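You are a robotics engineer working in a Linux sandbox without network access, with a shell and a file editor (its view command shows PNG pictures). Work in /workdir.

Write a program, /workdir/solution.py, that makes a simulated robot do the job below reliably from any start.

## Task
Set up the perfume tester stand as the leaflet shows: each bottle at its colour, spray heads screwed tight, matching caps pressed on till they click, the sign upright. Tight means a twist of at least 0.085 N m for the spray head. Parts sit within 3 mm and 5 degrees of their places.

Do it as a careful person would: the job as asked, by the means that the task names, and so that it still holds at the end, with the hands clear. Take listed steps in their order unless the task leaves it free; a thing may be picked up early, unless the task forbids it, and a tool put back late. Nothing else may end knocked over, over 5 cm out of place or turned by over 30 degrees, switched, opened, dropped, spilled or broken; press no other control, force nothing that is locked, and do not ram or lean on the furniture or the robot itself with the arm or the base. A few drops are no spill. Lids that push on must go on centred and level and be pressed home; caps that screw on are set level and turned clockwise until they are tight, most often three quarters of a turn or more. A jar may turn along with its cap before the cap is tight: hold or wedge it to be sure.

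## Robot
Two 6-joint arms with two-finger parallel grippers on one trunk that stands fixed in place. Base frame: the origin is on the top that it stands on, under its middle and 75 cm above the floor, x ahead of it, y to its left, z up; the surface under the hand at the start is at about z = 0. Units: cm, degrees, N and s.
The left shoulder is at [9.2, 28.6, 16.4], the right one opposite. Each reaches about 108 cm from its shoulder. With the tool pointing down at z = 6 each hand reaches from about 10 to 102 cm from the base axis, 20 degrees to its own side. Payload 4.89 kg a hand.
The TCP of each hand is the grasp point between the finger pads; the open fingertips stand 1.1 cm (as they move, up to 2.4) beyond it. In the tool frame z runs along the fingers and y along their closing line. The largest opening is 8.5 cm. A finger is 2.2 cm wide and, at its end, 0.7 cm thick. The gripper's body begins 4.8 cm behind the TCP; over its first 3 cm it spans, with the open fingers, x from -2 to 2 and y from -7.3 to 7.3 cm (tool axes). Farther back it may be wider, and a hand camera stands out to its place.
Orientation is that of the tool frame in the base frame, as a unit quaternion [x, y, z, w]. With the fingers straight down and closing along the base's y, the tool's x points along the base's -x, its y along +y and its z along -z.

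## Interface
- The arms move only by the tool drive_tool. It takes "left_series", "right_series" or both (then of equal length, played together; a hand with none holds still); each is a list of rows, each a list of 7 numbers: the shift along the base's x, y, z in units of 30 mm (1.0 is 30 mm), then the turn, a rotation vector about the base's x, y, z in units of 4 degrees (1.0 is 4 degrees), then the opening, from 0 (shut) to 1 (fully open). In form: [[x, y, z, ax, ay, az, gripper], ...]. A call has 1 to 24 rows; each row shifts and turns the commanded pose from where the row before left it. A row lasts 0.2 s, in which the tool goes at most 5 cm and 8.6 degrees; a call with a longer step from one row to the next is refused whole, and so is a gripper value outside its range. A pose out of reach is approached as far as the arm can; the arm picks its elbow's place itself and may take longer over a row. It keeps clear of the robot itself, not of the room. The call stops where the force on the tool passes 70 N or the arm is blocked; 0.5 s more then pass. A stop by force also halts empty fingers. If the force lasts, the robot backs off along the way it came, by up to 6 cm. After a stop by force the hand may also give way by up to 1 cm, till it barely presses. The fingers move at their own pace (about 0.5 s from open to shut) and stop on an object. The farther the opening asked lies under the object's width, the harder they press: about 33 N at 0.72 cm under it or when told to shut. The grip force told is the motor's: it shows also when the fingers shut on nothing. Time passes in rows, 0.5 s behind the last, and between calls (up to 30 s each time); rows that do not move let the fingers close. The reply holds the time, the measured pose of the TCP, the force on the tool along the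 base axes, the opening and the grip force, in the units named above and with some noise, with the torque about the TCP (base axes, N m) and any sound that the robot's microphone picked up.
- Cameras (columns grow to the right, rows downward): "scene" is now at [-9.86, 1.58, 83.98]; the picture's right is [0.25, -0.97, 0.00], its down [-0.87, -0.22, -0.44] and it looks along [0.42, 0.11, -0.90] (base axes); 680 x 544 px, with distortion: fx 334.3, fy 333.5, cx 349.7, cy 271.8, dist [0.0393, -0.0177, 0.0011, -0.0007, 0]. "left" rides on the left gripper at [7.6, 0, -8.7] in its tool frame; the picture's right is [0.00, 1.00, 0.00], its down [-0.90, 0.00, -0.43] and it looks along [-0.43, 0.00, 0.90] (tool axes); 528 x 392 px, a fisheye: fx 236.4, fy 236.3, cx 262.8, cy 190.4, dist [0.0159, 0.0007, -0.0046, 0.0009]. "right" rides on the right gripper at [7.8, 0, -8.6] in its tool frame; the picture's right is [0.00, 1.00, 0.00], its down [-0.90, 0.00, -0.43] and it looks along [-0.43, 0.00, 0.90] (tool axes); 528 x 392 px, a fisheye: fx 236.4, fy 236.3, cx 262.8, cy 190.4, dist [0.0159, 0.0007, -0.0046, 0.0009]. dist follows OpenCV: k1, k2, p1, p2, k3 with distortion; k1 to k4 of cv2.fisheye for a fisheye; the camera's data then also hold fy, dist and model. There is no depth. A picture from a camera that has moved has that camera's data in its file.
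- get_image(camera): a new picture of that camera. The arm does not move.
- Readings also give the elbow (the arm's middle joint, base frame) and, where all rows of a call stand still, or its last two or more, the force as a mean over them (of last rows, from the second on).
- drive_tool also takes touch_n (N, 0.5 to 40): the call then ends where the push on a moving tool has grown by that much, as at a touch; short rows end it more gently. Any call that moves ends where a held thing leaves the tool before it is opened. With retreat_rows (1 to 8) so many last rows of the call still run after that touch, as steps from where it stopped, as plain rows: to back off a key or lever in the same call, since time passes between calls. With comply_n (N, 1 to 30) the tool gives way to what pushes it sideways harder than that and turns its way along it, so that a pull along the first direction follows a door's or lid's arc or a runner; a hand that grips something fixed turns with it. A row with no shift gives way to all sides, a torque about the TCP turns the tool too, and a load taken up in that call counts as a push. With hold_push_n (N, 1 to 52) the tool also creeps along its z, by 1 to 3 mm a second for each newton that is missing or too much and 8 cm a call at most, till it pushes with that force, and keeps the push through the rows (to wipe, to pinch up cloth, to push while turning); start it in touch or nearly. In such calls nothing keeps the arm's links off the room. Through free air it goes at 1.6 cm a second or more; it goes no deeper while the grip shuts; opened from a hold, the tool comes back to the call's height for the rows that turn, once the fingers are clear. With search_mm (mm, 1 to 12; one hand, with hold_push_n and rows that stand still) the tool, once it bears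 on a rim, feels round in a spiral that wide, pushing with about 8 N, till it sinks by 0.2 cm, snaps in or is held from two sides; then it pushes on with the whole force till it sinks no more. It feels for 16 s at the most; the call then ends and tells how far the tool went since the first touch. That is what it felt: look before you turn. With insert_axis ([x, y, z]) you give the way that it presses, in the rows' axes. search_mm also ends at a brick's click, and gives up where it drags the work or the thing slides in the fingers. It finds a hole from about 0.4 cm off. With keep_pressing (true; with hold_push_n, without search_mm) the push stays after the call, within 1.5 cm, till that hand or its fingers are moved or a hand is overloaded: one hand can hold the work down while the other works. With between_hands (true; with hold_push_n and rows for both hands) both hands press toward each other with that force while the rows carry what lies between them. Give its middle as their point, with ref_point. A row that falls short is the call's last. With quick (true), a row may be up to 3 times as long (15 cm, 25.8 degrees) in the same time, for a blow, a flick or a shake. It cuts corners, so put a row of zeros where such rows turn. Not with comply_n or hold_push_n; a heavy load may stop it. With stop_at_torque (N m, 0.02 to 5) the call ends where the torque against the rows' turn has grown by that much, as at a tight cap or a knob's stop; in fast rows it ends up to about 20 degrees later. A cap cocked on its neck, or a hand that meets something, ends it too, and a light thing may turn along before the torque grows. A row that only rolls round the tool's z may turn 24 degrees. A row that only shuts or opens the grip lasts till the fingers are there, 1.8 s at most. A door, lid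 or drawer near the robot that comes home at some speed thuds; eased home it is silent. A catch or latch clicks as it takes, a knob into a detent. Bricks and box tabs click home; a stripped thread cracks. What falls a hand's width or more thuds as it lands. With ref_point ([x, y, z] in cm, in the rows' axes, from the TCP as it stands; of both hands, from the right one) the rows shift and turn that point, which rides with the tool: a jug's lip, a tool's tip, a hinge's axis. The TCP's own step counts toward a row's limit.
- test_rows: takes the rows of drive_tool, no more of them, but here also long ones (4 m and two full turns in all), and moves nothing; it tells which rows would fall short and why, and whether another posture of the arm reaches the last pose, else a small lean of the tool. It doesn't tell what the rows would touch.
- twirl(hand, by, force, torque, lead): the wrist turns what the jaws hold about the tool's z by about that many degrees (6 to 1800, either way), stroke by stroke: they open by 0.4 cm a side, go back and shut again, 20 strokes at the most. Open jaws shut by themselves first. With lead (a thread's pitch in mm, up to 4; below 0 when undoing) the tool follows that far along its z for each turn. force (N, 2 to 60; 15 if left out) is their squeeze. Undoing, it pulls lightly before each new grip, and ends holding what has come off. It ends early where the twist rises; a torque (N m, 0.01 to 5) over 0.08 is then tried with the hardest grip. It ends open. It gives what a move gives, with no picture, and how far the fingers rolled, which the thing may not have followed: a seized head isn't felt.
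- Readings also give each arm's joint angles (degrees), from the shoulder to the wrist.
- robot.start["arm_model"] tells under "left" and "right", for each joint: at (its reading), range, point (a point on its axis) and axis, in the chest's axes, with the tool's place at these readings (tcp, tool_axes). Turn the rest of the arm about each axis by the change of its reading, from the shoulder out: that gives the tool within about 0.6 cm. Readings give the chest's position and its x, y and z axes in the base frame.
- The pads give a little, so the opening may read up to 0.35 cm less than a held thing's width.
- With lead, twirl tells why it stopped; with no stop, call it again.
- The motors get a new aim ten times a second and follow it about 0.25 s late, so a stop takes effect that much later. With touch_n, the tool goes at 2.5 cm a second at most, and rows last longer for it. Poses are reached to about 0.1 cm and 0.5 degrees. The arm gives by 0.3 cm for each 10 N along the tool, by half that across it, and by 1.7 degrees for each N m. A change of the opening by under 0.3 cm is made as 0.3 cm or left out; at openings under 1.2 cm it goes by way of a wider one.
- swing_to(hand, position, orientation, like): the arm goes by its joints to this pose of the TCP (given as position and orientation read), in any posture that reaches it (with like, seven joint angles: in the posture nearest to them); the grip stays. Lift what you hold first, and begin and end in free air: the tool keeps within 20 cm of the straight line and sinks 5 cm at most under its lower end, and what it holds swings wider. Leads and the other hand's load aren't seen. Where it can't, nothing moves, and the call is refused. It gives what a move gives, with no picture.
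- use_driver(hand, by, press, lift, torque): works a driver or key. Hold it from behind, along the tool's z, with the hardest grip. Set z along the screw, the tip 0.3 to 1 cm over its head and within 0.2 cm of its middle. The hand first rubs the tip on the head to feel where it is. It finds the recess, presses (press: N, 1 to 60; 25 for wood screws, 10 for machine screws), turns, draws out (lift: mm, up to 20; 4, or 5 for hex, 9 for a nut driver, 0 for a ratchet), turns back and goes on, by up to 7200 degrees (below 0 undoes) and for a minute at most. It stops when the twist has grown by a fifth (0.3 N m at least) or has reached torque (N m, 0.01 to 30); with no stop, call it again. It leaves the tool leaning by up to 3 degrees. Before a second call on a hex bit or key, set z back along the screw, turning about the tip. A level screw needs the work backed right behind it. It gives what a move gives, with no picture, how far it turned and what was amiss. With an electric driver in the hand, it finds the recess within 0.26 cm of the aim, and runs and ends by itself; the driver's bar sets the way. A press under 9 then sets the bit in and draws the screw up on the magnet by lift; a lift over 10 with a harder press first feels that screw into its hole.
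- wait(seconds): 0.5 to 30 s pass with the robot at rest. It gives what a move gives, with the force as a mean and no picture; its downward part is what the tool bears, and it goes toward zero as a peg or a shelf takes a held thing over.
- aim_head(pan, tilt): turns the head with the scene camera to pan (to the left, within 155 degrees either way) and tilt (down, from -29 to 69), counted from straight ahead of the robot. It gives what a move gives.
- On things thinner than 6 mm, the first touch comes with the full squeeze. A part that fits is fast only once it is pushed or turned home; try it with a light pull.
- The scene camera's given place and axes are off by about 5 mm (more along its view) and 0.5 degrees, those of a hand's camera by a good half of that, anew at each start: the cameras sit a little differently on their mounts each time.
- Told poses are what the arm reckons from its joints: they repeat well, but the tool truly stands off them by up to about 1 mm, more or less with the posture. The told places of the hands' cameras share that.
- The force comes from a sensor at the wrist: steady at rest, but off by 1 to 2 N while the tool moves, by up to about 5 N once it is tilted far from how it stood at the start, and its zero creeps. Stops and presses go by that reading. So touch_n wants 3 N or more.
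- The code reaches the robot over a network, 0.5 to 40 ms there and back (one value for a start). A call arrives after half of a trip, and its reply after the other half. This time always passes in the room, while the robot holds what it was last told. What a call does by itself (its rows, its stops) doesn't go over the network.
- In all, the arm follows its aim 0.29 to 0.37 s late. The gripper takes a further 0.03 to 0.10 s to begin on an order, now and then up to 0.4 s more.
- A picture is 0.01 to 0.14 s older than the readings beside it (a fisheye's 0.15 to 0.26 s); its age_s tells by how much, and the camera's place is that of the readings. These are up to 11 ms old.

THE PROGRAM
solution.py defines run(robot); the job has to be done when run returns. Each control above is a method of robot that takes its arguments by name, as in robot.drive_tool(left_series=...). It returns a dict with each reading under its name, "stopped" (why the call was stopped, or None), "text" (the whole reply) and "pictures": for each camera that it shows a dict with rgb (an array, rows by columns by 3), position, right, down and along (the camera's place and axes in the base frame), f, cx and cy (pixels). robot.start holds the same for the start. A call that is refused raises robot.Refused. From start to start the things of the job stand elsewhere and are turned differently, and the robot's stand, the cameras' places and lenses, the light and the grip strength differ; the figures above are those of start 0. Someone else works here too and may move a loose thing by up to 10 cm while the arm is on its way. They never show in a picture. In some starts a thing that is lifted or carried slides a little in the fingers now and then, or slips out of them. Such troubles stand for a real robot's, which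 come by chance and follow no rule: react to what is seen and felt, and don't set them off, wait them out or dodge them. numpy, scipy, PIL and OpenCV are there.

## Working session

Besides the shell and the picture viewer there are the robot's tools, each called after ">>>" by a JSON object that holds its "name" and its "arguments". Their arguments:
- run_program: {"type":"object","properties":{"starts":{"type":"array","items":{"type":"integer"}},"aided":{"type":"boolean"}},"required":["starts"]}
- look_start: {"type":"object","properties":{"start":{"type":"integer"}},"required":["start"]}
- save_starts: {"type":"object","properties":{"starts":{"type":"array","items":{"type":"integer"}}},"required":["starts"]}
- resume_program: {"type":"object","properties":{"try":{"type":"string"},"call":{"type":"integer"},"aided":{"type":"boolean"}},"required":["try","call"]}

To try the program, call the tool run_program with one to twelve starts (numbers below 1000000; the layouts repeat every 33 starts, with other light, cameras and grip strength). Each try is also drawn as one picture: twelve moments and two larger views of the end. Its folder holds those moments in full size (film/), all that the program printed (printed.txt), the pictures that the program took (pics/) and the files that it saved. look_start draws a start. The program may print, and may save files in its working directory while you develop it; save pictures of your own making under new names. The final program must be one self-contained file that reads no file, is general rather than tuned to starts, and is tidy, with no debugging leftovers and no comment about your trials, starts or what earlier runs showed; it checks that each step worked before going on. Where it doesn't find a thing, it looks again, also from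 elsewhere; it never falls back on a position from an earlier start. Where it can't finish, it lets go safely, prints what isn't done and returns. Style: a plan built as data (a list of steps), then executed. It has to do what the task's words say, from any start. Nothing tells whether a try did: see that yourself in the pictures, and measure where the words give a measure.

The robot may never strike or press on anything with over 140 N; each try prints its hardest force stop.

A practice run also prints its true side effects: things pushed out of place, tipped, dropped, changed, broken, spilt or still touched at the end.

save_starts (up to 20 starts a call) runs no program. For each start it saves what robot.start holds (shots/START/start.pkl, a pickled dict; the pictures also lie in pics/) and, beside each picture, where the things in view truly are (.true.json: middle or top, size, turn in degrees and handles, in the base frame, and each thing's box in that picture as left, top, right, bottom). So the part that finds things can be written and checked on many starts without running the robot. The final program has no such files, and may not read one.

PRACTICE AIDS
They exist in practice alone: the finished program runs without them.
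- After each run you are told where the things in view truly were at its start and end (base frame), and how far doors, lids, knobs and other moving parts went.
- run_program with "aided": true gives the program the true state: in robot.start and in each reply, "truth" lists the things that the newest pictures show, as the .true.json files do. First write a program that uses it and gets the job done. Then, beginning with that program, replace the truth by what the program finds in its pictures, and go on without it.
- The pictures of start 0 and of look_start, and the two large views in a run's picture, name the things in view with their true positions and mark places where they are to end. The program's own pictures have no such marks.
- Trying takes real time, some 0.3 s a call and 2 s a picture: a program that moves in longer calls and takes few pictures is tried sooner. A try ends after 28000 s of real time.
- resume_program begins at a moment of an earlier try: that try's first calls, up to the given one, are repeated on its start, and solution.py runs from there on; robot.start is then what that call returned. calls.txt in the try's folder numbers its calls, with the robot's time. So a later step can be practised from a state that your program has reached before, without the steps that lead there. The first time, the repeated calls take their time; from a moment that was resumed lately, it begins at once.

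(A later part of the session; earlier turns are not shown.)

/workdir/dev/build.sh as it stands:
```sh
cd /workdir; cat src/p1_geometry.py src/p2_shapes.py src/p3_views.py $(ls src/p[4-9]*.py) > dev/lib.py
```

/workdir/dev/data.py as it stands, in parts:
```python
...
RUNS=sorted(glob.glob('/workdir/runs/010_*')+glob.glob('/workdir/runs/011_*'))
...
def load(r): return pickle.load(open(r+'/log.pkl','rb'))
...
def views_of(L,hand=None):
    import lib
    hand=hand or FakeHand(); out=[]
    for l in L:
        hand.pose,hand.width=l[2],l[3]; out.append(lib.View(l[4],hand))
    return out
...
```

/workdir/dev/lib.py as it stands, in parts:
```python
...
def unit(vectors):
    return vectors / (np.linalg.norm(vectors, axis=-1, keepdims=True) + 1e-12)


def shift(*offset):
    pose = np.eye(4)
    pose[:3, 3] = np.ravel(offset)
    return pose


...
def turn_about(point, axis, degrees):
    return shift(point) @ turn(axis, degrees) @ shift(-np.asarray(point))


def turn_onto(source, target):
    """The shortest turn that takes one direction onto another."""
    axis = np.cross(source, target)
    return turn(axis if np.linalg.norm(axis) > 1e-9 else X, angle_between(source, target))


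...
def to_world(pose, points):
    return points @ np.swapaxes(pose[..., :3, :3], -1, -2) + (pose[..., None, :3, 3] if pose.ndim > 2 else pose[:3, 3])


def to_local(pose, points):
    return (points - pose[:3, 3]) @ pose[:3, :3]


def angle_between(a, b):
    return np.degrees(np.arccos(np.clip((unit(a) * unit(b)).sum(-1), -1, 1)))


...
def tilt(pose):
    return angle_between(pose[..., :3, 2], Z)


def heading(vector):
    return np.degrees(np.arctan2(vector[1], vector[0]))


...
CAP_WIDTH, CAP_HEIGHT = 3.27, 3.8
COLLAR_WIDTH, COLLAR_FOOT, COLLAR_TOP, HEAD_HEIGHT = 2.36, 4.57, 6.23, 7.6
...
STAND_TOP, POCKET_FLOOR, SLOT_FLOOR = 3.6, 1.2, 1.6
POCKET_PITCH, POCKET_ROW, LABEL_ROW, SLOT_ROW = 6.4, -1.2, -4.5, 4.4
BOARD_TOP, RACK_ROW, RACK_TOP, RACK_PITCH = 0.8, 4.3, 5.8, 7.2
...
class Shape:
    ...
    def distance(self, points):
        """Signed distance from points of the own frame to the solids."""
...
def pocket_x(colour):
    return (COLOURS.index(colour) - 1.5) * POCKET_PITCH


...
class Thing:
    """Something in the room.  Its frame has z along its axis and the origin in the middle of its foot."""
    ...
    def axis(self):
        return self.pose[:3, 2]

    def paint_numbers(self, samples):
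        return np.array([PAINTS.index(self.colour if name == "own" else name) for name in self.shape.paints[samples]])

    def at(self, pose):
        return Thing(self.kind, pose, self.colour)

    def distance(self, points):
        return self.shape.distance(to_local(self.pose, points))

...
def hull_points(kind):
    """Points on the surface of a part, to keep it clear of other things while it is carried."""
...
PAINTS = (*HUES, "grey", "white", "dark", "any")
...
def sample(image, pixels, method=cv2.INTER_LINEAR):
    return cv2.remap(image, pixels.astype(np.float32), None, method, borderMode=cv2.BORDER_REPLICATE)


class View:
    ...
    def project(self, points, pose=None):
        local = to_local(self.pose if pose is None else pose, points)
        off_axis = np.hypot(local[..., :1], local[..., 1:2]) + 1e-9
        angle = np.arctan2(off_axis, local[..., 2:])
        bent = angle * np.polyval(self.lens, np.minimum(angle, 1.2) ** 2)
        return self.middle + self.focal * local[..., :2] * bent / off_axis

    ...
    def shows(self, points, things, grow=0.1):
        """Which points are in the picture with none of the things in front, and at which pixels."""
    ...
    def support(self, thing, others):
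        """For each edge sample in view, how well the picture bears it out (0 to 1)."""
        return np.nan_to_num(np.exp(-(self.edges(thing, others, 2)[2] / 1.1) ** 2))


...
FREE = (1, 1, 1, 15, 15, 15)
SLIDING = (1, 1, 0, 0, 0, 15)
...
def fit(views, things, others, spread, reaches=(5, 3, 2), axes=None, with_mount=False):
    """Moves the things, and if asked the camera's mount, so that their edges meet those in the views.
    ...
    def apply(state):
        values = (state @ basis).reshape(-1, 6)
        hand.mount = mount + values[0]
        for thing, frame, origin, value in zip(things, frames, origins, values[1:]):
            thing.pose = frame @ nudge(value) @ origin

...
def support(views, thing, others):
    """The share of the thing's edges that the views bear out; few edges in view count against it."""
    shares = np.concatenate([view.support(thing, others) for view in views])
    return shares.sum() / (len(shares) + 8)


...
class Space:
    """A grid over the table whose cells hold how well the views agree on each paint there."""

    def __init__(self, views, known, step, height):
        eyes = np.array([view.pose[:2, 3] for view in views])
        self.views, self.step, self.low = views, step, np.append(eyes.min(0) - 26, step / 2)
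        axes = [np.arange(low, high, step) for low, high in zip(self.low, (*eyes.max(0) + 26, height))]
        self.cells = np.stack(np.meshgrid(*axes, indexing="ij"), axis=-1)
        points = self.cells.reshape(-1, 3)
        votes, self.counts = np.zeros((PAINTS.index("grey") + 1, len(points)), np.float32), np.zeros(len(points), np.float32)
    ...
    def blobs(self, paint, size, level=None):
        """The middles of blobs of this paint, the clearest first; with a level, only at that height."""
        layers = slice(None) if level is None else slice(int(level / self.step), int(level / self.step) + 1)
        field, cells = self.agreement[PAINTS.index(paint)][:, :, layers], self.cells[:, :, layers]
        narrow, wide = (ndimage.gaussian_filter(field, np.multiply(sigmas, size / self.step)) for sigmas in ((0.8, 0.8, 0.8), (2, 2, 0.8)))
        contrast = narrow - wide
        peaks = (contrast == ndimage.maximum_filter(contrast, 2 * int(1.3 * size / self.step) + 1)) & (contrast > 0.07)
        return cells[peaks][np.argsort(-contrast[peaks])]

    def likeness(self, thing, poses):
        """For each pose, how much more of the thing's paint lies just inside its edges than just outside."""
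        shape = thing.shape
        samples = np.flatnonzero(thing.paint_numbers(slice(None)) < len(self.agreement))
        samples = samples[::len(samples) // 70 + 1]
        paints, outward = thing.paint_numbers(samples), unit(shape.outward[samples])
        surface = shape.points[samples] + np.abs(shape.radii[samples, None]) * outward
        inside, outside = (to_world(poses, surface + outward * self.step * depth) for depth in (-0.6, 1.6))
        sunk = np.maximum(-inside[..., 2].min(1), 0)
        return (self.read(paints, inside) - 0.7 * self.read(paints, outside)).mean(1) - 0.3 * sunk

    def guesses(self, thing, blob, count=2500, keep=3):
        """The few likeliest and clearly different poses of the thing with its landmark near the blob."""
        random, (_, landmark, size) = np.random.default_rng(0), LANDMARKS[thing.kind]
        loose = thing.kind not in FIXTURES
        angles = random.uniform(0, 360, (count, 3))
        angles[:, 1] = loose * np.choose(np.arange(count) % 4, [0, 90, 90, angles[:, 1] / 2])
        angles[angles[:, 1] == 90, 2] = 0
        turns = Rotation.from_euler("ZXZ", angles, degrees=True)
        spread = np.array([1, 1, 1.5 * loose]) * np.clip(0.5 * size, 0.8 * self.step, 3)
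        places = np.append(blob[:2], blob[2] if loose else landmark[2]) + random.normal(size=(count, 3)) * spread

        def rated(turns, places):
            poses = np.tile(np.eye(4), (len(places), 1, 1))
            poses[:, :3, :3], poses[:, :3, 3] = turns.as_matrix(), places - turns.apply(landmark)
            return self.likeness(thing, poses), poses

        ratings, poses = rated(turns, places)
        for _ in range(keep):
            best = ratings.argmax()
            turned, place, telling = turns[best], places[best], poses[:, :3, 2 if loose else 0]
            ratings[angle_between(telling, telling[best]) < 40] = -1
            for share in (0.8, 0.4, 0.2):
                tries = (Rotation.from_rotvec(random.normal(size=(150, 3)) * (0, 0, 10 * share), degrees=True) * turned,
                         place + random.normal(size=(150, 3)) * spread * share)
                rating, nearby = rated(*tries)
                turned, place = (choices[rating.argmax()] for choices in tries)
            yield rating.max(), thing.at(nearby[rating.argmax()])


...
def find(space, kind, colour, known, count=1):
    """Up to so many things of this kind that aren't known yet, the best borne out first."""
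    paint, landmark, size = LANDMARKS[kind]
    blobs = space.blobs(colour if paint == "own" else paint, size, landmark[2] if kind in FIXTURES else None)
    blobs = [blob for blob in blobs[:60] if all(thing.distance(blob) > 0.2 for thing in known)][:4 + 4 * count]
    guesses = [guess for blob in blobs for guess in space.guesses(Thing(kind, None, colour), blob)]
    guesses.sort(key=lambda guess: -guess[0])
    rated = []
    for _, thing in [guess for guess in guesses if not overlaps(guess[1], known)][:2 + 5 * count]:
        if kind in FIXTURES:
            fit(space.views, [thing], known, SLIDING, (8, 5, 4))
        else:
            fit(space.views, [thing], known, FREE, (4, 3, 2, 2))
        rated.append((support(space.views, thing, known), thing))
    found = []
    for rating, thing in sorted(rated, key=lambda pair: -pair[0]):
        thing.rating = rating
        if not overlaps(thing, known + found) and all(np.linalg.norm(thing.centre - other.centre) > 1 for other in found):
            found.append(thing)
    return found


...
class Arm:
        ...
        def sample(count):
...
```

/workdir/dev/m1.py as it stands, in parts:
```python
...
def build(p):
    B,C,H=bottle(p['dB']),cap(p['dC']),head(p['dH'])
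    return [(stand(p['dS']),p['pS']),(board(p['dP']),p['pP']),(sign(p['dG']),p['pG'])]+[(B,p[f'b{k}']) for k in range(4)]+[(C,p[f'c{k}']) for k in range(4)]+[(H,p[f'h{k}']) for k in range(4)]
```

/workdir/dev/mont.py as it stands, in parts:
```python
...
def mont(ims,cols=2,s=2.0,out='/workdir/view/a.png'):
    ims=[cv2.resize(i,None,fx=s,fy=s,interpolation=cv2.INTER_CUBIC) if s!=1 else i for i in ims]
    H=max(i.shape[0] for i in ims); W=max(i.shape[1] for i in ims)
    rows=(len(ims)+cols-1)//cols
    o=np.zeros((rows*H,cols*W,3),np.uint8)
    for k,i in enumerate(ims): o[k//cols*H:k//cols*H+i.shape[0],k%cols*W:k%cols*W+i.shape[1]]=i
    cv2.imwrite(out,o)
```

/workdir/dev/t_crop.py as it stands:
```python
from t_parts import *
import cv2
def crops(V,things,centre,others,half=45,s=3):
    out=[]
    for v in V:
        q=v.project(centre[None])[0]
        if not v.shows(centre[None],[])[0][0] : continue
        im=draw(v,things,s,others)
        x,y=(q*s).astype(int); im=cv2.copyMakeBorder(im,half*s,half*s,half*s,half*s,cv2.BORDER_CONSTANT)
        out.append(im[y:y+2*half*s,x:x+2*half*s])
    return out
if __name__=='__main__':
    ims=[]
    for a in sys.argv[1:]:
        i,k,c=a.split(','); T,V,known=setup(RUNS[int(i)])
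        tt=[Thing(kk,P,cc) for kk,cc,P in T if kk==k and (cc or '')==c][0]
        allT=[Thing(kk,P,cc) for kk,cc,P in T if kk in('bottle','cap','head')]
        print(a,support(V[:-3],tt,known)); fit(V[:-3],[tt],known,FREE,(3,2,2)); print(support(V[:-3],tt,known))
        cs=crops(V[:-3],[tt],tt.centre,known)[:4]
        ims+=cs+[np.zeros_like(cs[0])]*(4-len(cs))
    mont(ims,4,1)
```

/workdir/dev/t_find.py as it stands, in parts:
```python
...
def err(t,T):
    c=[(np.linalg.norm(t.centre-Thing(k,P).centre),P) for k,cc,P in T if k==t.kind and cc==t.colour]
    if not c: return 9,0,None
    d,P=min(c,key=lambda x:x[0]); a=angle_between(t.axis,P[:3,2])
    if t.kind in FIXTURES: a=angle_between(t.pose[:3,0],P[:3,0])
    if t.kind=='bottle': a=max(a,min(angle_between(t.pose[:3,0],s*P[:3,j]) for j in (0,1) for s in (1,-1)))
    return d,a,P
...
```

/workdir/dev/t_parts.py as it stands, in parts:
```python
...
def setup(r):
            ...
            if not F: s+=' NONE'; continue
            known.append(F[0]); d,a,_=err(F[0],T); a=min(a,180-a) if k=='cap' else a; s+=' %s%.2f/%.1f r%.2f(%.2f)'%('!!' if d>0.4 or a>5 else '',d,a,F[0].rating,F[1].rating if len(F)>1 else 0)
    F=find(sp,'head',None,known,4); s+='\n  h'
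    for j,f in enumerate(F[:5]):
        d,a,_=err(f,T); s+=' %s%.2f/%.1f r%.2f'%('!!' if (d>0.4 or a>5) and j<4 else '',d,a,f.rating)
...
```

View /workdir/view/a.png

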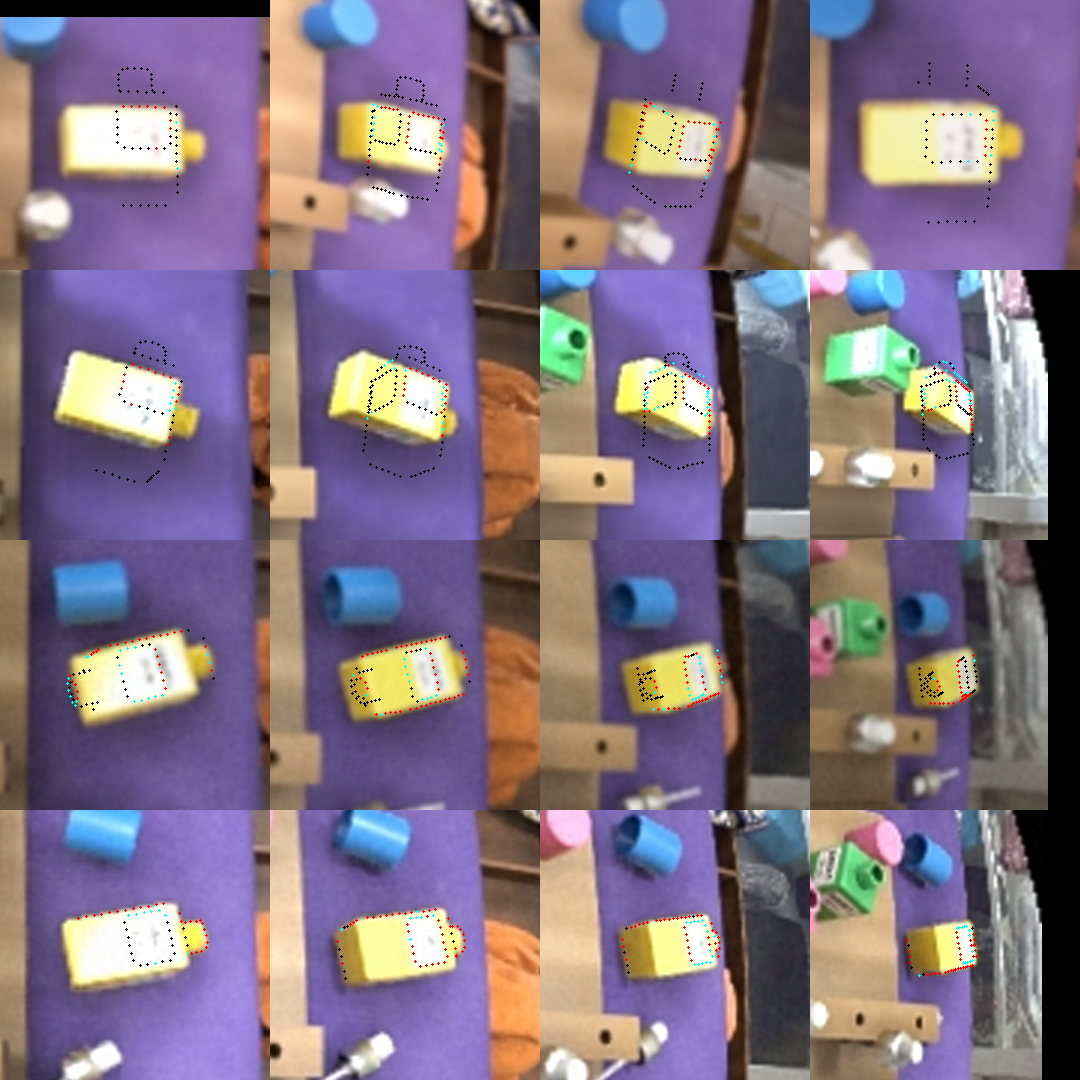

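```bash
cd /workdir && cat > src/p4_finding.py <<'EOF'
# ---------------------------------------------------------------------------------- finding

LANDMARKS = {  # kind: the paint, place and size of a blob that gives it away
    "stand": ("green", (pocket_x("green"), LABEL_ROW, STAND_TOP), 0.9), "board": ("wood", (0, 0, BOARD_TOP), 7.0),
    "bottle": ("own", (0, 0, 3.0), 1.2), "cap": ("own", (0, 0, 2.0), 1.1), "head": ("grey", (0, 0, 5.9), 0.7)}
FIXTURES = ("stand", "board")
GREY = PAINTS.index("grey")


def body_points(kind):
    """The hull of a part without a spray head's tube, which may hang in a hole."""
    points = hull_points(kind)
    return points[points[:, 2] >= COLLAR_FOOT - 0.01] if kind == "head" else points


def settled(kind, poses, known):
    """The poses raised or lowered till the part rests on the table or on a fixture."""
    points, poses = to_world(poses, body_points(kind)), poses.copy()
    ground = np.zeros(points.shape[:2])
    for fixture in (thing for thing in known if thing.kind in FIXTURES):
        local = to_local(fixture.pose, points)[..., :2]
        for _, centre, half in fixture.shape.solids:
            ground = np.maximum(ground, (np.abs(local - centre[:2]) < half[:2] - 0.1).all(-1) * (centre[2] + half[2]))
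    poses[:, 2, 3] += (ground - points[..., 2]).max(1)
    return poses


def overlaps(thing, others):
    points = to_world(thing.pose, body_points(thing.kind))
    return any(other.distance(points).min() < -0.6 for other in others if other is not thing)


class Space:
    """A grid over the table whose cells hold how well the views agree on each paint there."""

    def __init__(self, views, known, step, height):
        eyes = np.array([view.pose[:2, 3] for view in views])
        self.views, self.step, self.low = views, step, np.append(eyes.min(0) - 26, step / 2)
        axes = [np.arange(low, high, step) for low, high in zip(self.low, (*eyes.max(0) + 26, height))]
        self.cells = np.stack(np.meshgrid(*axes, indexing="ij"), axis=-1)
        points = self.cells.reshape(-1, 3)
        votes, counts = np.zeros((GREY + 1, len(points)), np.float32), np.zeros(len(points), np.float32)
        for view in views:
            shown, rows, columns = view.shows(points, known)
            votes[:, shown] += view.paints[:len(votes), rows[shown], columns[shown]]
            counts += shown
        self.agreement = (votes / (counts + 0.7)).reshape(-1, *self.cells.shape[:3])

    def read(self, paints, points):
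        indices = np.clip(((points - self.low) / self.step).round().astype(int), 0, np.array(self.cells.shape[:3]) - 1)
        return self.agreement[(paints, *np.moveaxis(indices, -1, 0))]

    def blobs(self, paint, size, level=None):
        """The middles of blobs of this paint, the clearest first; with a level, only at that height."""
        layers = slice(None) if level is None else slice(int(level / self.step), int(level / self.step) + 1)
        field, cells = self.agreement[PAINTS.index(paint)][:, :, layers], self.cells[:, :, layers]
        narrow, wide = (ndimage.gaussian_filter(field, np.multiply(sigmas, size / self.step)) for sigmas in ((0.8, 0.8, 0.8), (2, 2, 0.8)))
        contrast = narrow - wide
        peaks = (contrast == ndimage.maximum_filter(contrast, 2 * int(1.3 * size / self.step) + 1)) & (contrast > 0.07)
        return cells[peaks][np.argsort(-contrast[peaks])]

    def likeness(self, thing, poses):
        """For each pose, how much more of the thing's paint lies just inside its edges than just outside."""
        shape = thing.shape
        samples = np.flatnonzero(thing.paint_numbers(slice(None)) <= GREY)
        samples = samples[::len(samples) // 70 + 1]
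        paints, outward = thing.paint_numbers(samples), unit(shape.outward[samples])
        surface = shape.points[samples] + np.abs(shape.radii[samples, None]) * outward
        label = 0.7 * (thing.kind == "bottle")
        inside, outside = (np.minimum(self.read(paints, points) + label * self.read(GREY, points), 1)
                           for points in (to_world(poses, surface + outward * self.step * depth) for depth in (-0.6, 1.6)))
        return (inside - 0.7 * outside).mean(1)

    def guesses(self, thing, blob, known, count=3000, keep=3):
        """The few likeliest and clearly different poses of the thing with its landmark near the blob."""
        random, (_, landmark, size) = np.random.default_rng(0), LANDMARKS[thing.kind]
        loose = thing.kind not in FIXTURES
        angles = random.uniform(0, 360, (count, 3))
        angles[:, 1] = loose * np.choose(np.arange(count) % 6, [0, 90, 90, 90, angles[:, 1] / 2, angles[:, 1] / 12])
        angles[angles[:, 1] == 90, 2] = 0
        spread = np.array([1, 1, 0]) * np.clip(0.6 * size, 0.8 * self.step, 3)

        def rated(turns, places):
            poses = np.tile(np.eye(4), (len(places), 1, 1))
            poses[:, :3, :3], poses[:, :2, 3] = turns.as_matrix(), (places - turns.apply(landmark))[:, :2]
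            poses = settled(thing.kind, poses, known) if loose else poses
            return self.likeness(thing, poses), poses

        turns, places = Rotation.from_euler("ZXZ", angles, degrees=True), blob + random.normal(size=(count, 3)) * spread
        ratings, poses = rated(turns, places)
        for _ in range(keep):
            best = ratings.argmax()
            turned, place, telling = turns[best], places[best], poses[:, :3, 2 if loose else 0]
            ratings[angle_between(telling, telling[best]) < 40] = -1
            for share in (0.8, 0.4, 0.2):
                tries = (Rotation.from_rotvec(random.normal(size=(150, 3)) * (0, 0, 10 * share), degrees=True) * turned,
                         place + random.normal(size=(150, 3)) * spread * share)
                rating, nearby = rated(*tries)
                turned, place = (choices[rating.argmax()] for choices in tries)
            yield rating.max(), thing.at(nearby[rating.argmax()])


def about_centre(thing, rotation):
    return thing.at(shift(thing.centre) @ rotation @ shift(-thing.centre) @ thing.pose)


def levelled(thing, known):
    """The part as it would rest if it stood upright or lay flat, whichever is nearer."""
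    sides = np.vstack([thing.pose[:3, :3].T, -thing.pose[:3, :3].T])
    if thing.kind != "bottle":
        sides = np.array([thing.axis, -thing.axis, unit(Z - thing.axis * thing.axis[2])])
    pose = about_centre(thing, turn_onto(sides[sides[:, 2].argmax()], Z)).pose
    return thing.at(settled(thing.kind, pose[None], known)[0])


def polished(views, guess, known):
    """The better of a free fit and a level one, and how well it is borne out."""
    if guess.kind in FIXTURES:
        fit(views, [guess], known, SLIDING, (8, 5, 4))
        return support(views, guess, known), guess
    fit(views, [guess], known, SLIDING, (4,))
    fit(views, [guess], known, FREE, (3, 2, 2))
    level = levelled(guess, known)
    fit(views, [level], known, SLIDING, (3, 2, 2))
    afloat = abs(settled(guess.kind, guess.pose[None], known)[0, 2, 3] - guess.pose[2, 3]) > 0.5
    return max((support(views, level, known), level), (support(views, guess, known) - 0.03 - 0.05 * afloat, guess),
               key=lambda pair: pair[0] - overlaps(pair[1], known))


def mouth_contrast(views, cap, known, end):
    """How uneven the cap's end face looks: the closed end is plain, the open one shaded within."""
    angles = np.arange(16) * np.pi / 8
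    face = np.array([(radius * np.cos(a), radius * np.sin(a), end * CAP_HEIGHT) for radius in (0.4, 0.8, 1.35) for a in angles])
    points, total, weights = to_world(cap.pose, face), 0.0, 0.0
    for view in views:
        sight = view.pose[:3, 3] - points.mean(0)
        facing = (2 * end - 1) * cap.axis @ unit(sight)
        if facing > 0.25 and view.shows(points, [other for other in known if other is not cap])[0].all():
            brightness, weight = sample(view.rgb, view.project(points)[None])[0].sum(1), (facing * 30 / np.linalg.norm(sight)) ** 2
            total, weights = total + weight * brightness.std() / brightness.mean(), weights + weight
    return total / weights if weights else np.nan


def find(space, kind, colour, known, count=1):
    """Up to so many things of this kind that aren't known yet, the best borne out first."""
    views, (paint, landmark, size) = space.views, LANDMARKS[kind]
    blobs = space.blobs(colour if paint == "own" else paint, size, landmark[2] if kind in FIXTURES else None)
    blobs = [blob for blob in blobs[:60] if all(thing.distance(blob) > 0.2 for thing in known)][:4 + 4 * count]
    guesses = [guess for blob in blobs for guess in space.guesses(Thing(kind, None, colour), blob, known)]
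    guesses = [thing for _, thing in sorted(guesses, key=lambda pair: -pair[0]) if not overlaps(thing, known)]
    rated, found = [polished(views, thing, known) for thing in guesses[:2 + 5 * count]], []
    for rating, thing in sorted(rated, key=lambda pair: -pair[0]):
        if len(found) > count or overlaps(thing, known + found) or any(np.linalg.norm(thing.centre - other.centre) < 1 for other in found):
            continue
        if kind in ("bottle", "head") and 45 < tilt(thing.pose):
            variants = [thing.at(thing.pose @ shift(Z * step)) for step in (-1.2, -0.6, 0.6, 1.2)]
            variants += [thing.at(turn_about(to_world(thing.pose, Z * height), Z, 180) @ thing.pose) for height in (landmark[2] - 0.4, landmark[2] + 0.2)]
            rating, thing = max([(rating, thing)] + [polished(views, variant, known) for variant in variants],
                                key=lambda pair: pair[0] - overlaps(pair[1], known + found))
        thing.rating = rating
        found.append(thing)
    return sorted(found, key=lambda thing: -thing.rating)


EOF
python - <<'EOF'
import re
s=open('/workdir/dev/t_find.py').read()
s=s.replace("""    if t.kind=='bottle': a=max(a,min(angle_between(t.pose[:3,0],s*P[:3,j]) for j in (0,1) for s in (1,-1)))""","""    elif tilt(P)>1: a=abs(tilt(P)-tilt(t.pose)) if t.kind!='cap' else abs(tilt(P)-min(tilt(t.pose),180-tilt(t.pose)))
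    elif t.kind=='bottle': a=max(a,min(angle_between(t.pose[:3,0],s*P[:3,j]) for j in (0,1) for s in (1,-1)))""")
open('/workdir/dev/t_find.py','w').write(s)
s=open('/workdir/dev/t_parts.py').read()
s=s.replace("""F[1].rating if len(F)>1 else 0)
    F=""","""F[1].rating if len(F)>1 else 0)
            if k=='cap' and tilt(F[0].pose)>10 or k=='cap' and c=='pink': s+='[%d m %.2f %.2f]'%(tilt(F[0].pose),*[mouth_contrast(V[:-3],F[0],known,e) for e in (0,1)])
    F=""")
open('/workdir/dev/t_parts.py','w').write(s)
EOF
cat > dev/all_parts.sh <<'EOF'
cd /workdir; sh dev/build.sh; export OMP_NUM_THREADS=1 OPENBLAS_NUM_THREADS=1
python dev/t_parts.py 0 1 2 3 4 5 6 > /tmp/a.txt & python dev/t_parts.py 7 8 9 10 11 12 13 > /tmp/b.txt; wait; cat /tmp/a.txt /tmp/b.txt > /tmp/c.txt
EOF
sh dev/all_parts.sh; cat /tmp/c.txt | cut -c1-170
```

```text
33 sign 24.95/0.1 r0.21
  b 0.05/0.5 r0.48(0.34) 0.03/1.7 r0.50(0.21) 0.04/0.6 r0.57(0.39) 0.06/1.3 r0.48(0.22)
  c 0.16/1.4 r0.59(0.41)[178 m 0.03 nan] 0.20/1.4 r0.68(0.25)[178 m 0.01 nan] 0.13/2.3 r0.71(0.25)[177 m 0.02 nan] 0.22/2.9 r0.62(0.32)[177 m 0.03 nan]
  h 0.06/1.0 r0.67 0.04/0.3 r0.60 !!2.26/60.8 r0.38 !!12.32/57.4 r0.32 12.03/24.5 r0.32 t 1.2 12.0
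34 sign 0.09/0.3 r0.66
  b 0.09/0.4 r0.52(0.22) 0.09/0.0 r0.65(0.25) 0.08/0.8 r0.68(0.20) 0.10/0.5 r0.51(0.22)
  c 0.10/0.0 r0.82(0.00)[0 m nan 0.02] 0.11/0.0 r0.79(0.22)[90 m 0.06 0.22] 0.15/0.0 r0.79(0.24)[179 m 0.02 nan] 0.13/0.0 r0.81(0.00)[179 m 0.03 nan]
  h 0.12/0.0 r0.64 0.21/1.7 r0.63 0.16/1.0 r0.62 0.14/0.0 r0.61 3.30/160.0 r0.32 t 1.7 12.8
35 sign 25.81/1.3 r0.22
  b 0.10/0.3 r0.53(0.36) 0.29/1.2 r0.44(0.25) 0.12/0.3 r0.62(0.46) 0.13/0.4 r0.49(0.22)
  c 0.15/1.1 r0.71(0.44)[178 m 0.02 nan] 0.18/1.2 r0.71(0.26)[178 m 0.01 nan] 0.21/2.0 r0.78(0.35)[90 m nan 0.23] 0.12/2.3 r0.63(0.28)
  h 0.10/1.0 r0.72 !!1.50/47.5 r0.39 !!3.22/89.0 r0.36 !!3.40/89.0 r0.35 45.01/89.0 r0.32 t 1.3 11.7
36 sign 26.16/0.6 r0.22
  b 0.14/0.3 r0.54(0.44) 0.23/1.5 r0.54(0.42) 0.13/0.1 r0.60(0.46) 0.16/1.2 r0.56(0.23)
  c 0.16/2.4 r0.63(0.38)[177 m 0.02 nan] 0.14/0.8 r0.63(0.30)[179 m 0.02 nan] 0.14/0.0 r0.76(0.30)[179 m 0.03 nan] 0.16/0.7 r0.66(0.00)
  h 0.09/0.4 r0.61 0.13/0.0 r0.59 !!44.67/61.7 r0.32 !!2.22/64.0 r0.32 46.37/4.8 r0.31 t 1.1 12.4
39 sign 25.41/3.4 r0.10
  b !!59.86/90.0 r0.25(0.22) !!38.92/90.0 r0.27(0.21) !!23.29/90.0 r0.26(0.21) !!22.68/90.0 r0.27(0.25)
  c 0.11/0.0 r0.74(0.45)[0 m nan 0.02] 0.18/3.7 r0.52(0.47) 0.18/1.6 r0.76(0.52)[15 m nan 0.02] 0.08/2.7 r0.63(0.50)
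  h 0.18/1.0 r0.62 0.20/1.0 r0.61 !!39.47/142.0 r0.41 !!50.89/1.0 r0.39 2.53/73.1 r0.36 t 2.1 15.6
40 sign 0.19/0.2 r0.64
  b 0.13/0.5 r0.56(0.34) 0.13/0.0 r0.58(0.58) 0.11/0.8 r0.61(0.32) 0.11/0.0 r0.62(0.44)
  c 0.11/0.0 r0.76(0.46)[179 m 0.01 nan] 0.07/0.0 r0.69(0.36) 0.11/0.0 r0.83(0.39)[179 m 0.04 nan] 0.11/0.0 r0.76(0.37)[179 m 0.04 nan]
  h 0.16/1.0 r0.70 0.15/1.0 r0.69 0.15/0.0 r0.65 0.17/0.0 r0.62 2.76/89.0 r0.46 t 2.0 13.9
42 sign 0.13/0.3 r0.84
  b 0.07/0.2 r0.60(0.40) 0.09/0.0 r0.57(0.19) 0.06/0.4 r0.65(0.15) 0.09/0.5 r0.63(0.17)
  c 0.05/0.0 r0.73(0.50)[179 m 0.02 nan] 0.04/0.0 r0.82(0.30) 0.08/0.0 r0.82(0.40)[179 m 0.02 nan] 0.08/0.0 r0.74(0.28)[179 m 0.02 nan]
  h 0.11/1.0 r0.80 0.12/1.0 r0.66 0.05/1.0 r0.63 !!2.59/89.0 r0.38 4.31/155.3 r0.32 t 2.1 13.0
43 sign 0.10/0.4 r0.75
  b 0.09/1.1 r0.59(0.39) 0.04/0.0 r0.64(0.16) 0.13/1.0 r0.61(0.20) 0.10/1.1 r0.53(0.23)
  c 0.19/0.0 r0.76(0.37)[179 m 0.02 nan] 0.18/0.0 r0.78(0.30) 0.18/0.0 r0.79(0.17)[90 m nan 0.25] 0.18/0.0 r0.72(0.26)[179 m 0.03 nan]
  h 0.02/1.0 r0.71 0.11/1.0 r0.63 0.14/0.0 r0.61 0.25/1.0 r0.60 1.00/24.8 r0.48 t 1.9 12.8
44 sign 0.10/0.2 r0.78
  b 0.12/0.4 r0.65(0.43) 0.12/0.6 r0.61(0.38) 0.13/0.7 r0.67(0.17) 0.12/0.4 r0.60(0.19)
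  c 0.12/0.0 r0.73(0.52)[179 m 0.03 nan] 0.14/0.0 r0.78(0.35) 0.11/0.0 r0.80(0.37)[179 m 0.03 nan] 0.12/0.0 r0.72(0.26)[179 m 0.02 nan]
  h 0.10/0.7 r0.76 0.11/1.0 r0.60 0.14/1.0 r0.60 !!2.90/67.2 r0.42 4.22/150.2 r0.37 t 2.1 13.6
50 sign 0.16/0.1 r0.83
  b 0.12/0.4 r0.67(0.45) 0.09/0.0 r0.63(0.27) 0.12/0.8 r0.70(0.28) 0.13/0.1 r0.61(0.29)
  c 0.16/0.0 r0.76(0.62)[179 m 0.03 nan] 0.12/0.0 r0.80(0.27) 0.17/2.0 r0.83(0.36)[89 m nan 0.23] 0.15/0.0 r0.77(0.36)[179 m 0.02 nan]
  h 0.18/1.0 r0.69 0.09/1.0 r0.66 0.14/0.0 r0.61 0.36/4.0 r0.57 3.25/176.0 r0.41 t 2.1 14.2
54 sign 0.16/0.5 r0.68
  b 0.07/0.2 r0.56(0.25) 0.15/1.3 r0.55(0.17) 0.08/0.9 r0.59(0.22) 0.11/0.2 r0.56(0.21)
  c 0.08/0.0 r0.77(0.44)[179 m 0.03 nan] 0.06/0.0 r0.79(0.30)[179 m 0.02 nan] 0.07/0.0 r0.77(0.31)[179 m 0.02 nan] 0.08/0.0 r0.74(0.28)[179 m 0.03 nan]
  h 0.14/1.0 r0.66 0.13/1.0 r0.65 0.13/1.0 r0.64 0.11/1.0 r0.60 45.33/58.9 r0.27 t 2.0 14.4
61 sign 0.18/0.6 r0.79
  b 0.16/0.3 r0.62(0.31) 0.20/0.8 r0.60(0.00) 0.13/0.3 r0.68(0.20) 0.19/0.5 r0.65(0.15)
  c 0.14/0.0 r0.75(0.44)[179 m 0.02 nan] 0.13/0.0 r0.79(0.27)[179 m 0.02 nan] 0.18/0.0 r0.80(0.30)[90 m nan 0.21] 0.14/0.0 r0.70(0.26)[179 m 0.03 nan]
  h 0.29/1.0 r0.71 0.10/1.0 r0.70 0.27/1.0 r0.69 0.19/1.0 r0.66 2.50/75.3 r0.40 t 2.0 13.1
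62 sign 0.20/0.1 r0.68
  b 0.10/0.3 r0.62(0.35) 0.13/0.6 r0.61(0.18) 0.09/0.3 r0.64(0.25) 0.10/0.3 r0.58(0.25)
  c 0.13/0.0 r0.71(0.52)[179 m 0.03 nan] 0.06/0.0 r0.76(0.28) 0.14/0.0 r0.73(0.39) 0.08/0.0 r0.74(0.39)
  h 0.07/1.0 r0.73 0.15/0.0 r0.61 !!2.53/89.0 r0.37 !!4.27/153.2 r0.35 4.60/180.0 r0.33 t 2.1 13.3
65 sign 0.15/0.3 r0.76
  b 0.10/0.4 r0.60(0.34) 0.19/0.7 r0.60(0.12) 0.11/0.8 r0.63(0.19) 0.08/0.0 r0.66(0.44)
  c 0.14/0.0 r0.76(0.46)[179 m 0.03 nan] 0.11/0.0 r0.78(0.30)[179 m 0.02 nan] 0.11/0.0 r0.78(0.32)[179 m 0.02 nan] 0.13/0.0 r0.70(0.28)[179 m 0.03 nan]
  h 0.14/1.0 r0.65 0.10/1.0 r0.58 0.36/4.3 r0.57 0.29/1.1 r0.57 2.84/125.0 r0.43 t 1.9 14.0
```

```bash
cd /workdir && sh dev/build.sh && python dev/t_find.py 0 2 3 4 6 2>&1 | cut -c1-150
```

```text
33 stand 0.07/0.1 r0.52(0.19) board 41.11/90.6 r0.29(0.28) | stand [-0.   -0.01] r0.79 | board [-8.19 40.48] r0.27 [ 0.26 -0.34 -0.57 -0.67  0.02 -0.2
35 stand 0.30/0.0 r0.67(0.22) board 40.84/90.9 r0.35(0.29) | stand [-0.1  -0.05] r0.84 | board [-8.32 40.25] r0.32 [ 0.16 -0.06 -0.43 -0.09  0.22  0.0
36 stand 0.33/0.2 r0.68(0.26) board 41.01/90.4 r0.38(0.32) | stand [-0.04  0.11] r0.89 | board [-8.27 40.61] r0.36 [ 0.36  0.07 -0.52 -0.44  0.24  0. 
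39 stand 0.19/0.1 r0.65(0.24) board 0.45/179.9 r0.36(0.30) | stand [0.08 0.1 ] r0.76 | board [0.05 0.17] r0.40 [ 0.01  0.08  0.11 -0.37  0.16  0.22] t
42 stand 0.55/0.6 r0.50(0.25) board 0.34/0.0 r0.61(0.38) | stand [ 0.04 -0.04] r0.87 | board [0.09 0.02] r0.75 [-0.18 -0.06 -0.46 -0.06 -0.3   0.17] t
```

```bash
cd /workdir && cat > /tmp/d.py <<'EOF'
import sys; sys.path.insert(0,'/workdir/dev')
from t_find import *
for i in (0,2,4):
    st,L=load(RUNS[i]); V=views_of(L); sp=Space(V[:-3],[],0.8,4)
    B=sp.blobs('wood',7.0,0.8); print(B[:,:2].round().tolist())
    for b in B[:3]:
        for r,t in sp.guesses(Thing('board',None),b,[]):
            s=' %.2f %s %.0f'%(r,t.pose[:2,3].round(1),heading(t.pose[:3,0])); rr,t=polished(sp.views,t,[]); print(s,'-> %.2f %s %.0f'%(rr,t.pose[:2,3].round(1),heading(t.pose[:3,0])))
EOF
python /tmp/d.py
```

```text
[[36.0, 19.0], [49.0, 62.0], [22.0, 62.0]]
 0.32 [33.  21.9] -90 -> 0.23 [32.9 21.7] -89
 0.31 [33.4 22.2] 90 -> 0.24 [32.8 22. ] 89
 0.35 [31.7 24.1] -179 -> 0.28 [31.8 23.8] 180
 0.27 [48.  71.1] -1 -> 0.18 [48.2 71.1] -1
 0.31 [40.  66.3] 180 -> 0.24 [40.  65.8] 179
 0.27 [45.6 64.5] -90 -> 0.24 [46.  63.7] -93
 0.30 [21.6 64.5] -90 -> 0.29 [22.2 64.3] -91
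 0.38 [28.1 66.4] -179 -> 0.26 [28.  66.2] -180
 0.37 [27.5 66.6] -2 -> 0.26 [27.2 66.2] -0
[[35.0, 19.0], [48.0, 62.0], [22.0, 62.0]]
 0.37 [29.7 23.7] -179 -> 0.29 [30.2 23.6] -180
 0.33 [32.8 22. ] -90 -> 0.27 [32.7 21.7] -90
 0.37 [33.1 25.1] 90 -> 0.26 [32.7 25.2] 90
 0.30 [40.8 66.2] 178 -> 0.28 [40.9 65.7] 177
 0.27 [46.7 71.1] -1 -> 0.20 [47.2 71.2] -3
 0.32 [37.7 64.4] -90 -> 0.27 [37.5 63.9] -90
 0.32 [21.6 64.3] -89 -> 0.35 [22.4 64. ] -91
 0.37 [29.9 64.2] 90 -> 0.27 [29.3 64.1] 88
 0.39 [27.2 66.2] -1 -> 0.31 [27.2 65.8] -1
[[34.0, 20.0], [48.0, 66.0]]
 0.48 [29.9 24.1] -179 -> 0.36 [30. 24.] 180
 0.31 [32.4 22.4] 92 -> 0.24 [32.1 22.2] 91
 0.31 [32.3 22.1] -88 -> 0.23 [32.3 22. ] -89
 0.23 [46.3 66.8] -177 -> 0.30 [46.5 66.4] -177
 0.23 [39.1 65.2] 89 -> 0.27 [38.7 64.7] 91
 0.23 [45.9 67.4] -2 -> 0.27 [45.8 66.6] -3
```

```bash
cd /workdir && python - <<'EOF'
p='/workdir/src/p4_finding.py'; s=open(p).read()
s=s.replace("count=3000, keep=3","count=3000, keep=4")
s=s.replace("""        return (inside - 0.7 * outside).mean(1)
""","""        if thing.kind in FIXTURES:
            inside += self.read(PAINTS.index("cloth"), to_world(poses, surface + outward * self.step * 1.6))
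        return (inside - 0.7 * outside).mean(1)
""")
s=s.replace("guesses[:2 + 5 * count]","guesses[:3 + 5 * count]")
open(p,'w').write(s)
EOF
sh dev/build.sh; python dev/t_find.py | cut -c1-75
cat > /tmp/d.py <<'EOF'
import sys; sys.path.insert(0,'/workdir/dev')
from t_crop import *
ims=[]
for i in (6,8,12):
    T,V,known=setup(RUNS[i]); sp=Space(V[:-3],known,0.4,11)
    known+=[Thing(k,P,c) for k,c,P in T if k in('bottle','cap') and tilt(P)<1]
    B=sp.blobs('grey',0.7); B=[b for b in B[:60] if all(t.distance(b)>0.2 for t in known)][:20]
    for k,c,P in T:
        if k!='head' or tilt(P)<45: continue
        ce=Thing(k,P).centre; near=[(j,b.round(1)) for j,b in enumerate(B) if np.linalg.norm(b-ce)<3.6]
        R=[]
        for j,b in near:
            for r,t in sp.guesses(Thing('head',None),B[j],known):
                o=overlaps(t,known); rr,u=polished(sp.views,t,known); R.append((rr,r,o,np.linalg.norm(u.centre-ce),u))
        R.sort(key=lambda x:-x[0]); print(RUNS[i][-2:],ce,near,[('%.2f %.2f %d %.1f'%x[:4]) for x in R[:4]])
        if not R or R[0][3]>0.5:
            cs=crops(V[:-3],[R[0][4]] if R else [],ce,known)[:5]; ims+=cs+[np.zeros_like(cs[0])]*(5-len(cs))
mont(ims,5,1)
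EOF
python /tmp/d.py
```

```text
33 stand 0.07/0.1 r0.52(0.07) board 0.32/0.2 r0.51(0.22) | stand [-0.01 -0.
34 stand 0.45/0.4 r0.70(0.03) board 0.39/0.1 r0.58(0.21) | stand [ 0.04 -0.
35 stand 0.30/0.0 r0.67(0.06) board 0.48/0.1 r0.57(0.26) | stand [-0.1  -0.
36 stand 0.33/0.2 r0.68(0.09) board 0.64/0.0 r0.56(0.23) | stand [-0.03  0.
39 stand 0.19/0.1 r0.65(0.05) board 0.34/0.3 r0.67(0.27) | stand [0.08 0.1 
40 stand 0.39/0.4 r0.63(0.07) board 0.33/0.0 r0.54(0.22) | stand [0.17 0.06
42 stand 0.55/0.6 r0.50(0.00) board 0.33/0.0 r0.61(0.29) | stand [ 0.04 -0.
43 stand 0.24/0.1 r0.71(0.11) board 0.28/0.2 r0.65(0.24) | stand [ 0.02 -0.
44 stand 0.44/0.2 r0.68(0.12) board 6.79/0.1 r0.35(0.32) | stand [-0.11  0.
50 stand 0.38/0.4 r0.83(0.16) board 0.44/0.2 r0.66(0.31) | stand [ 0.06 -0.
54 stand 0.72/0.2 r0.73(0.05) board 0.71/0.1 r0.71(0.20) | stand [0.1  0.08
61 stand 0.42/0.4 r0.68(0.07) board 0.40/0.1 r0.61(0.29) | stand [-0.02  0.
62 stand 0.46/0.2 r0.74(0.00) board 0.48/0.4 r0.55(0.28) | stand [0.08 0.  
65 stand 0.23/0.6 r0.70(0.10) board 0.28/0.1 r0.62(0.26) | stand [ 0.07 -0.
42 [37.8 35.9  2. ] [(2, array([37.8, 33.8,  2.6])), (12, array([38.2, 38.2,  1.4]))] ['0.66 0.51 0 0.1', '0.49 0.43 0 1.6', '0.38 0.36 0 3.0', '0.31 0.40 0 0.3']
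42 [38.5 25.4  2. ] [(3, array([38.2, 28.2,  2.6]))] ['0.63 0.49 0 0.0', '0.36 0.34 0 3.2', '0.34 0.37 0 2.0', '0.29 0.39 0 4.6']
42 [34.9  7.9  1.2] [(1, array([37.8,  7. ,  1.4]))] ['0.80 0.67 0 0.1', '0.80 0.49 0 0.1', '0.37 0.50 0 2.6', '0.28 0.42 0 4.3']
44 [37.5 28.   2. ] [(3, array([37.2, 30. ,  3. ]))] ['0.59 0.47 0 0.1', '0.35 0.43 0 4.1', '0.30 0.39 0 2.0', '0.29 0.36 0 4.3']
44 [37.6 20.9  2. ] [(2, array([38.4, 23.2,  2.6]))] ['0.53 0.50 0 0.8', '0.52 0.53 0 4.2', '0.45 0.42 0 3.3', '0.34 0.39 0 3.0']
44 [37.6  6.4  1.1] [(1, array([36.8,  7.6,  1.8]))] ['0.39 0.37 0 2.5', '0.13 0.43 0 5.5', '0.11 0.34 0 6.3', '0.09 0.37 0 7.4']
62 [31.2  5.5  1.2] [(3, array([30. ,  6.9,  1.8]))] ['0.72 0.67 0 0.1', '0.38 0.43 0 4.0', '0.37 0.41 0 4.2', '0.30 0.48 0 2.9']
```

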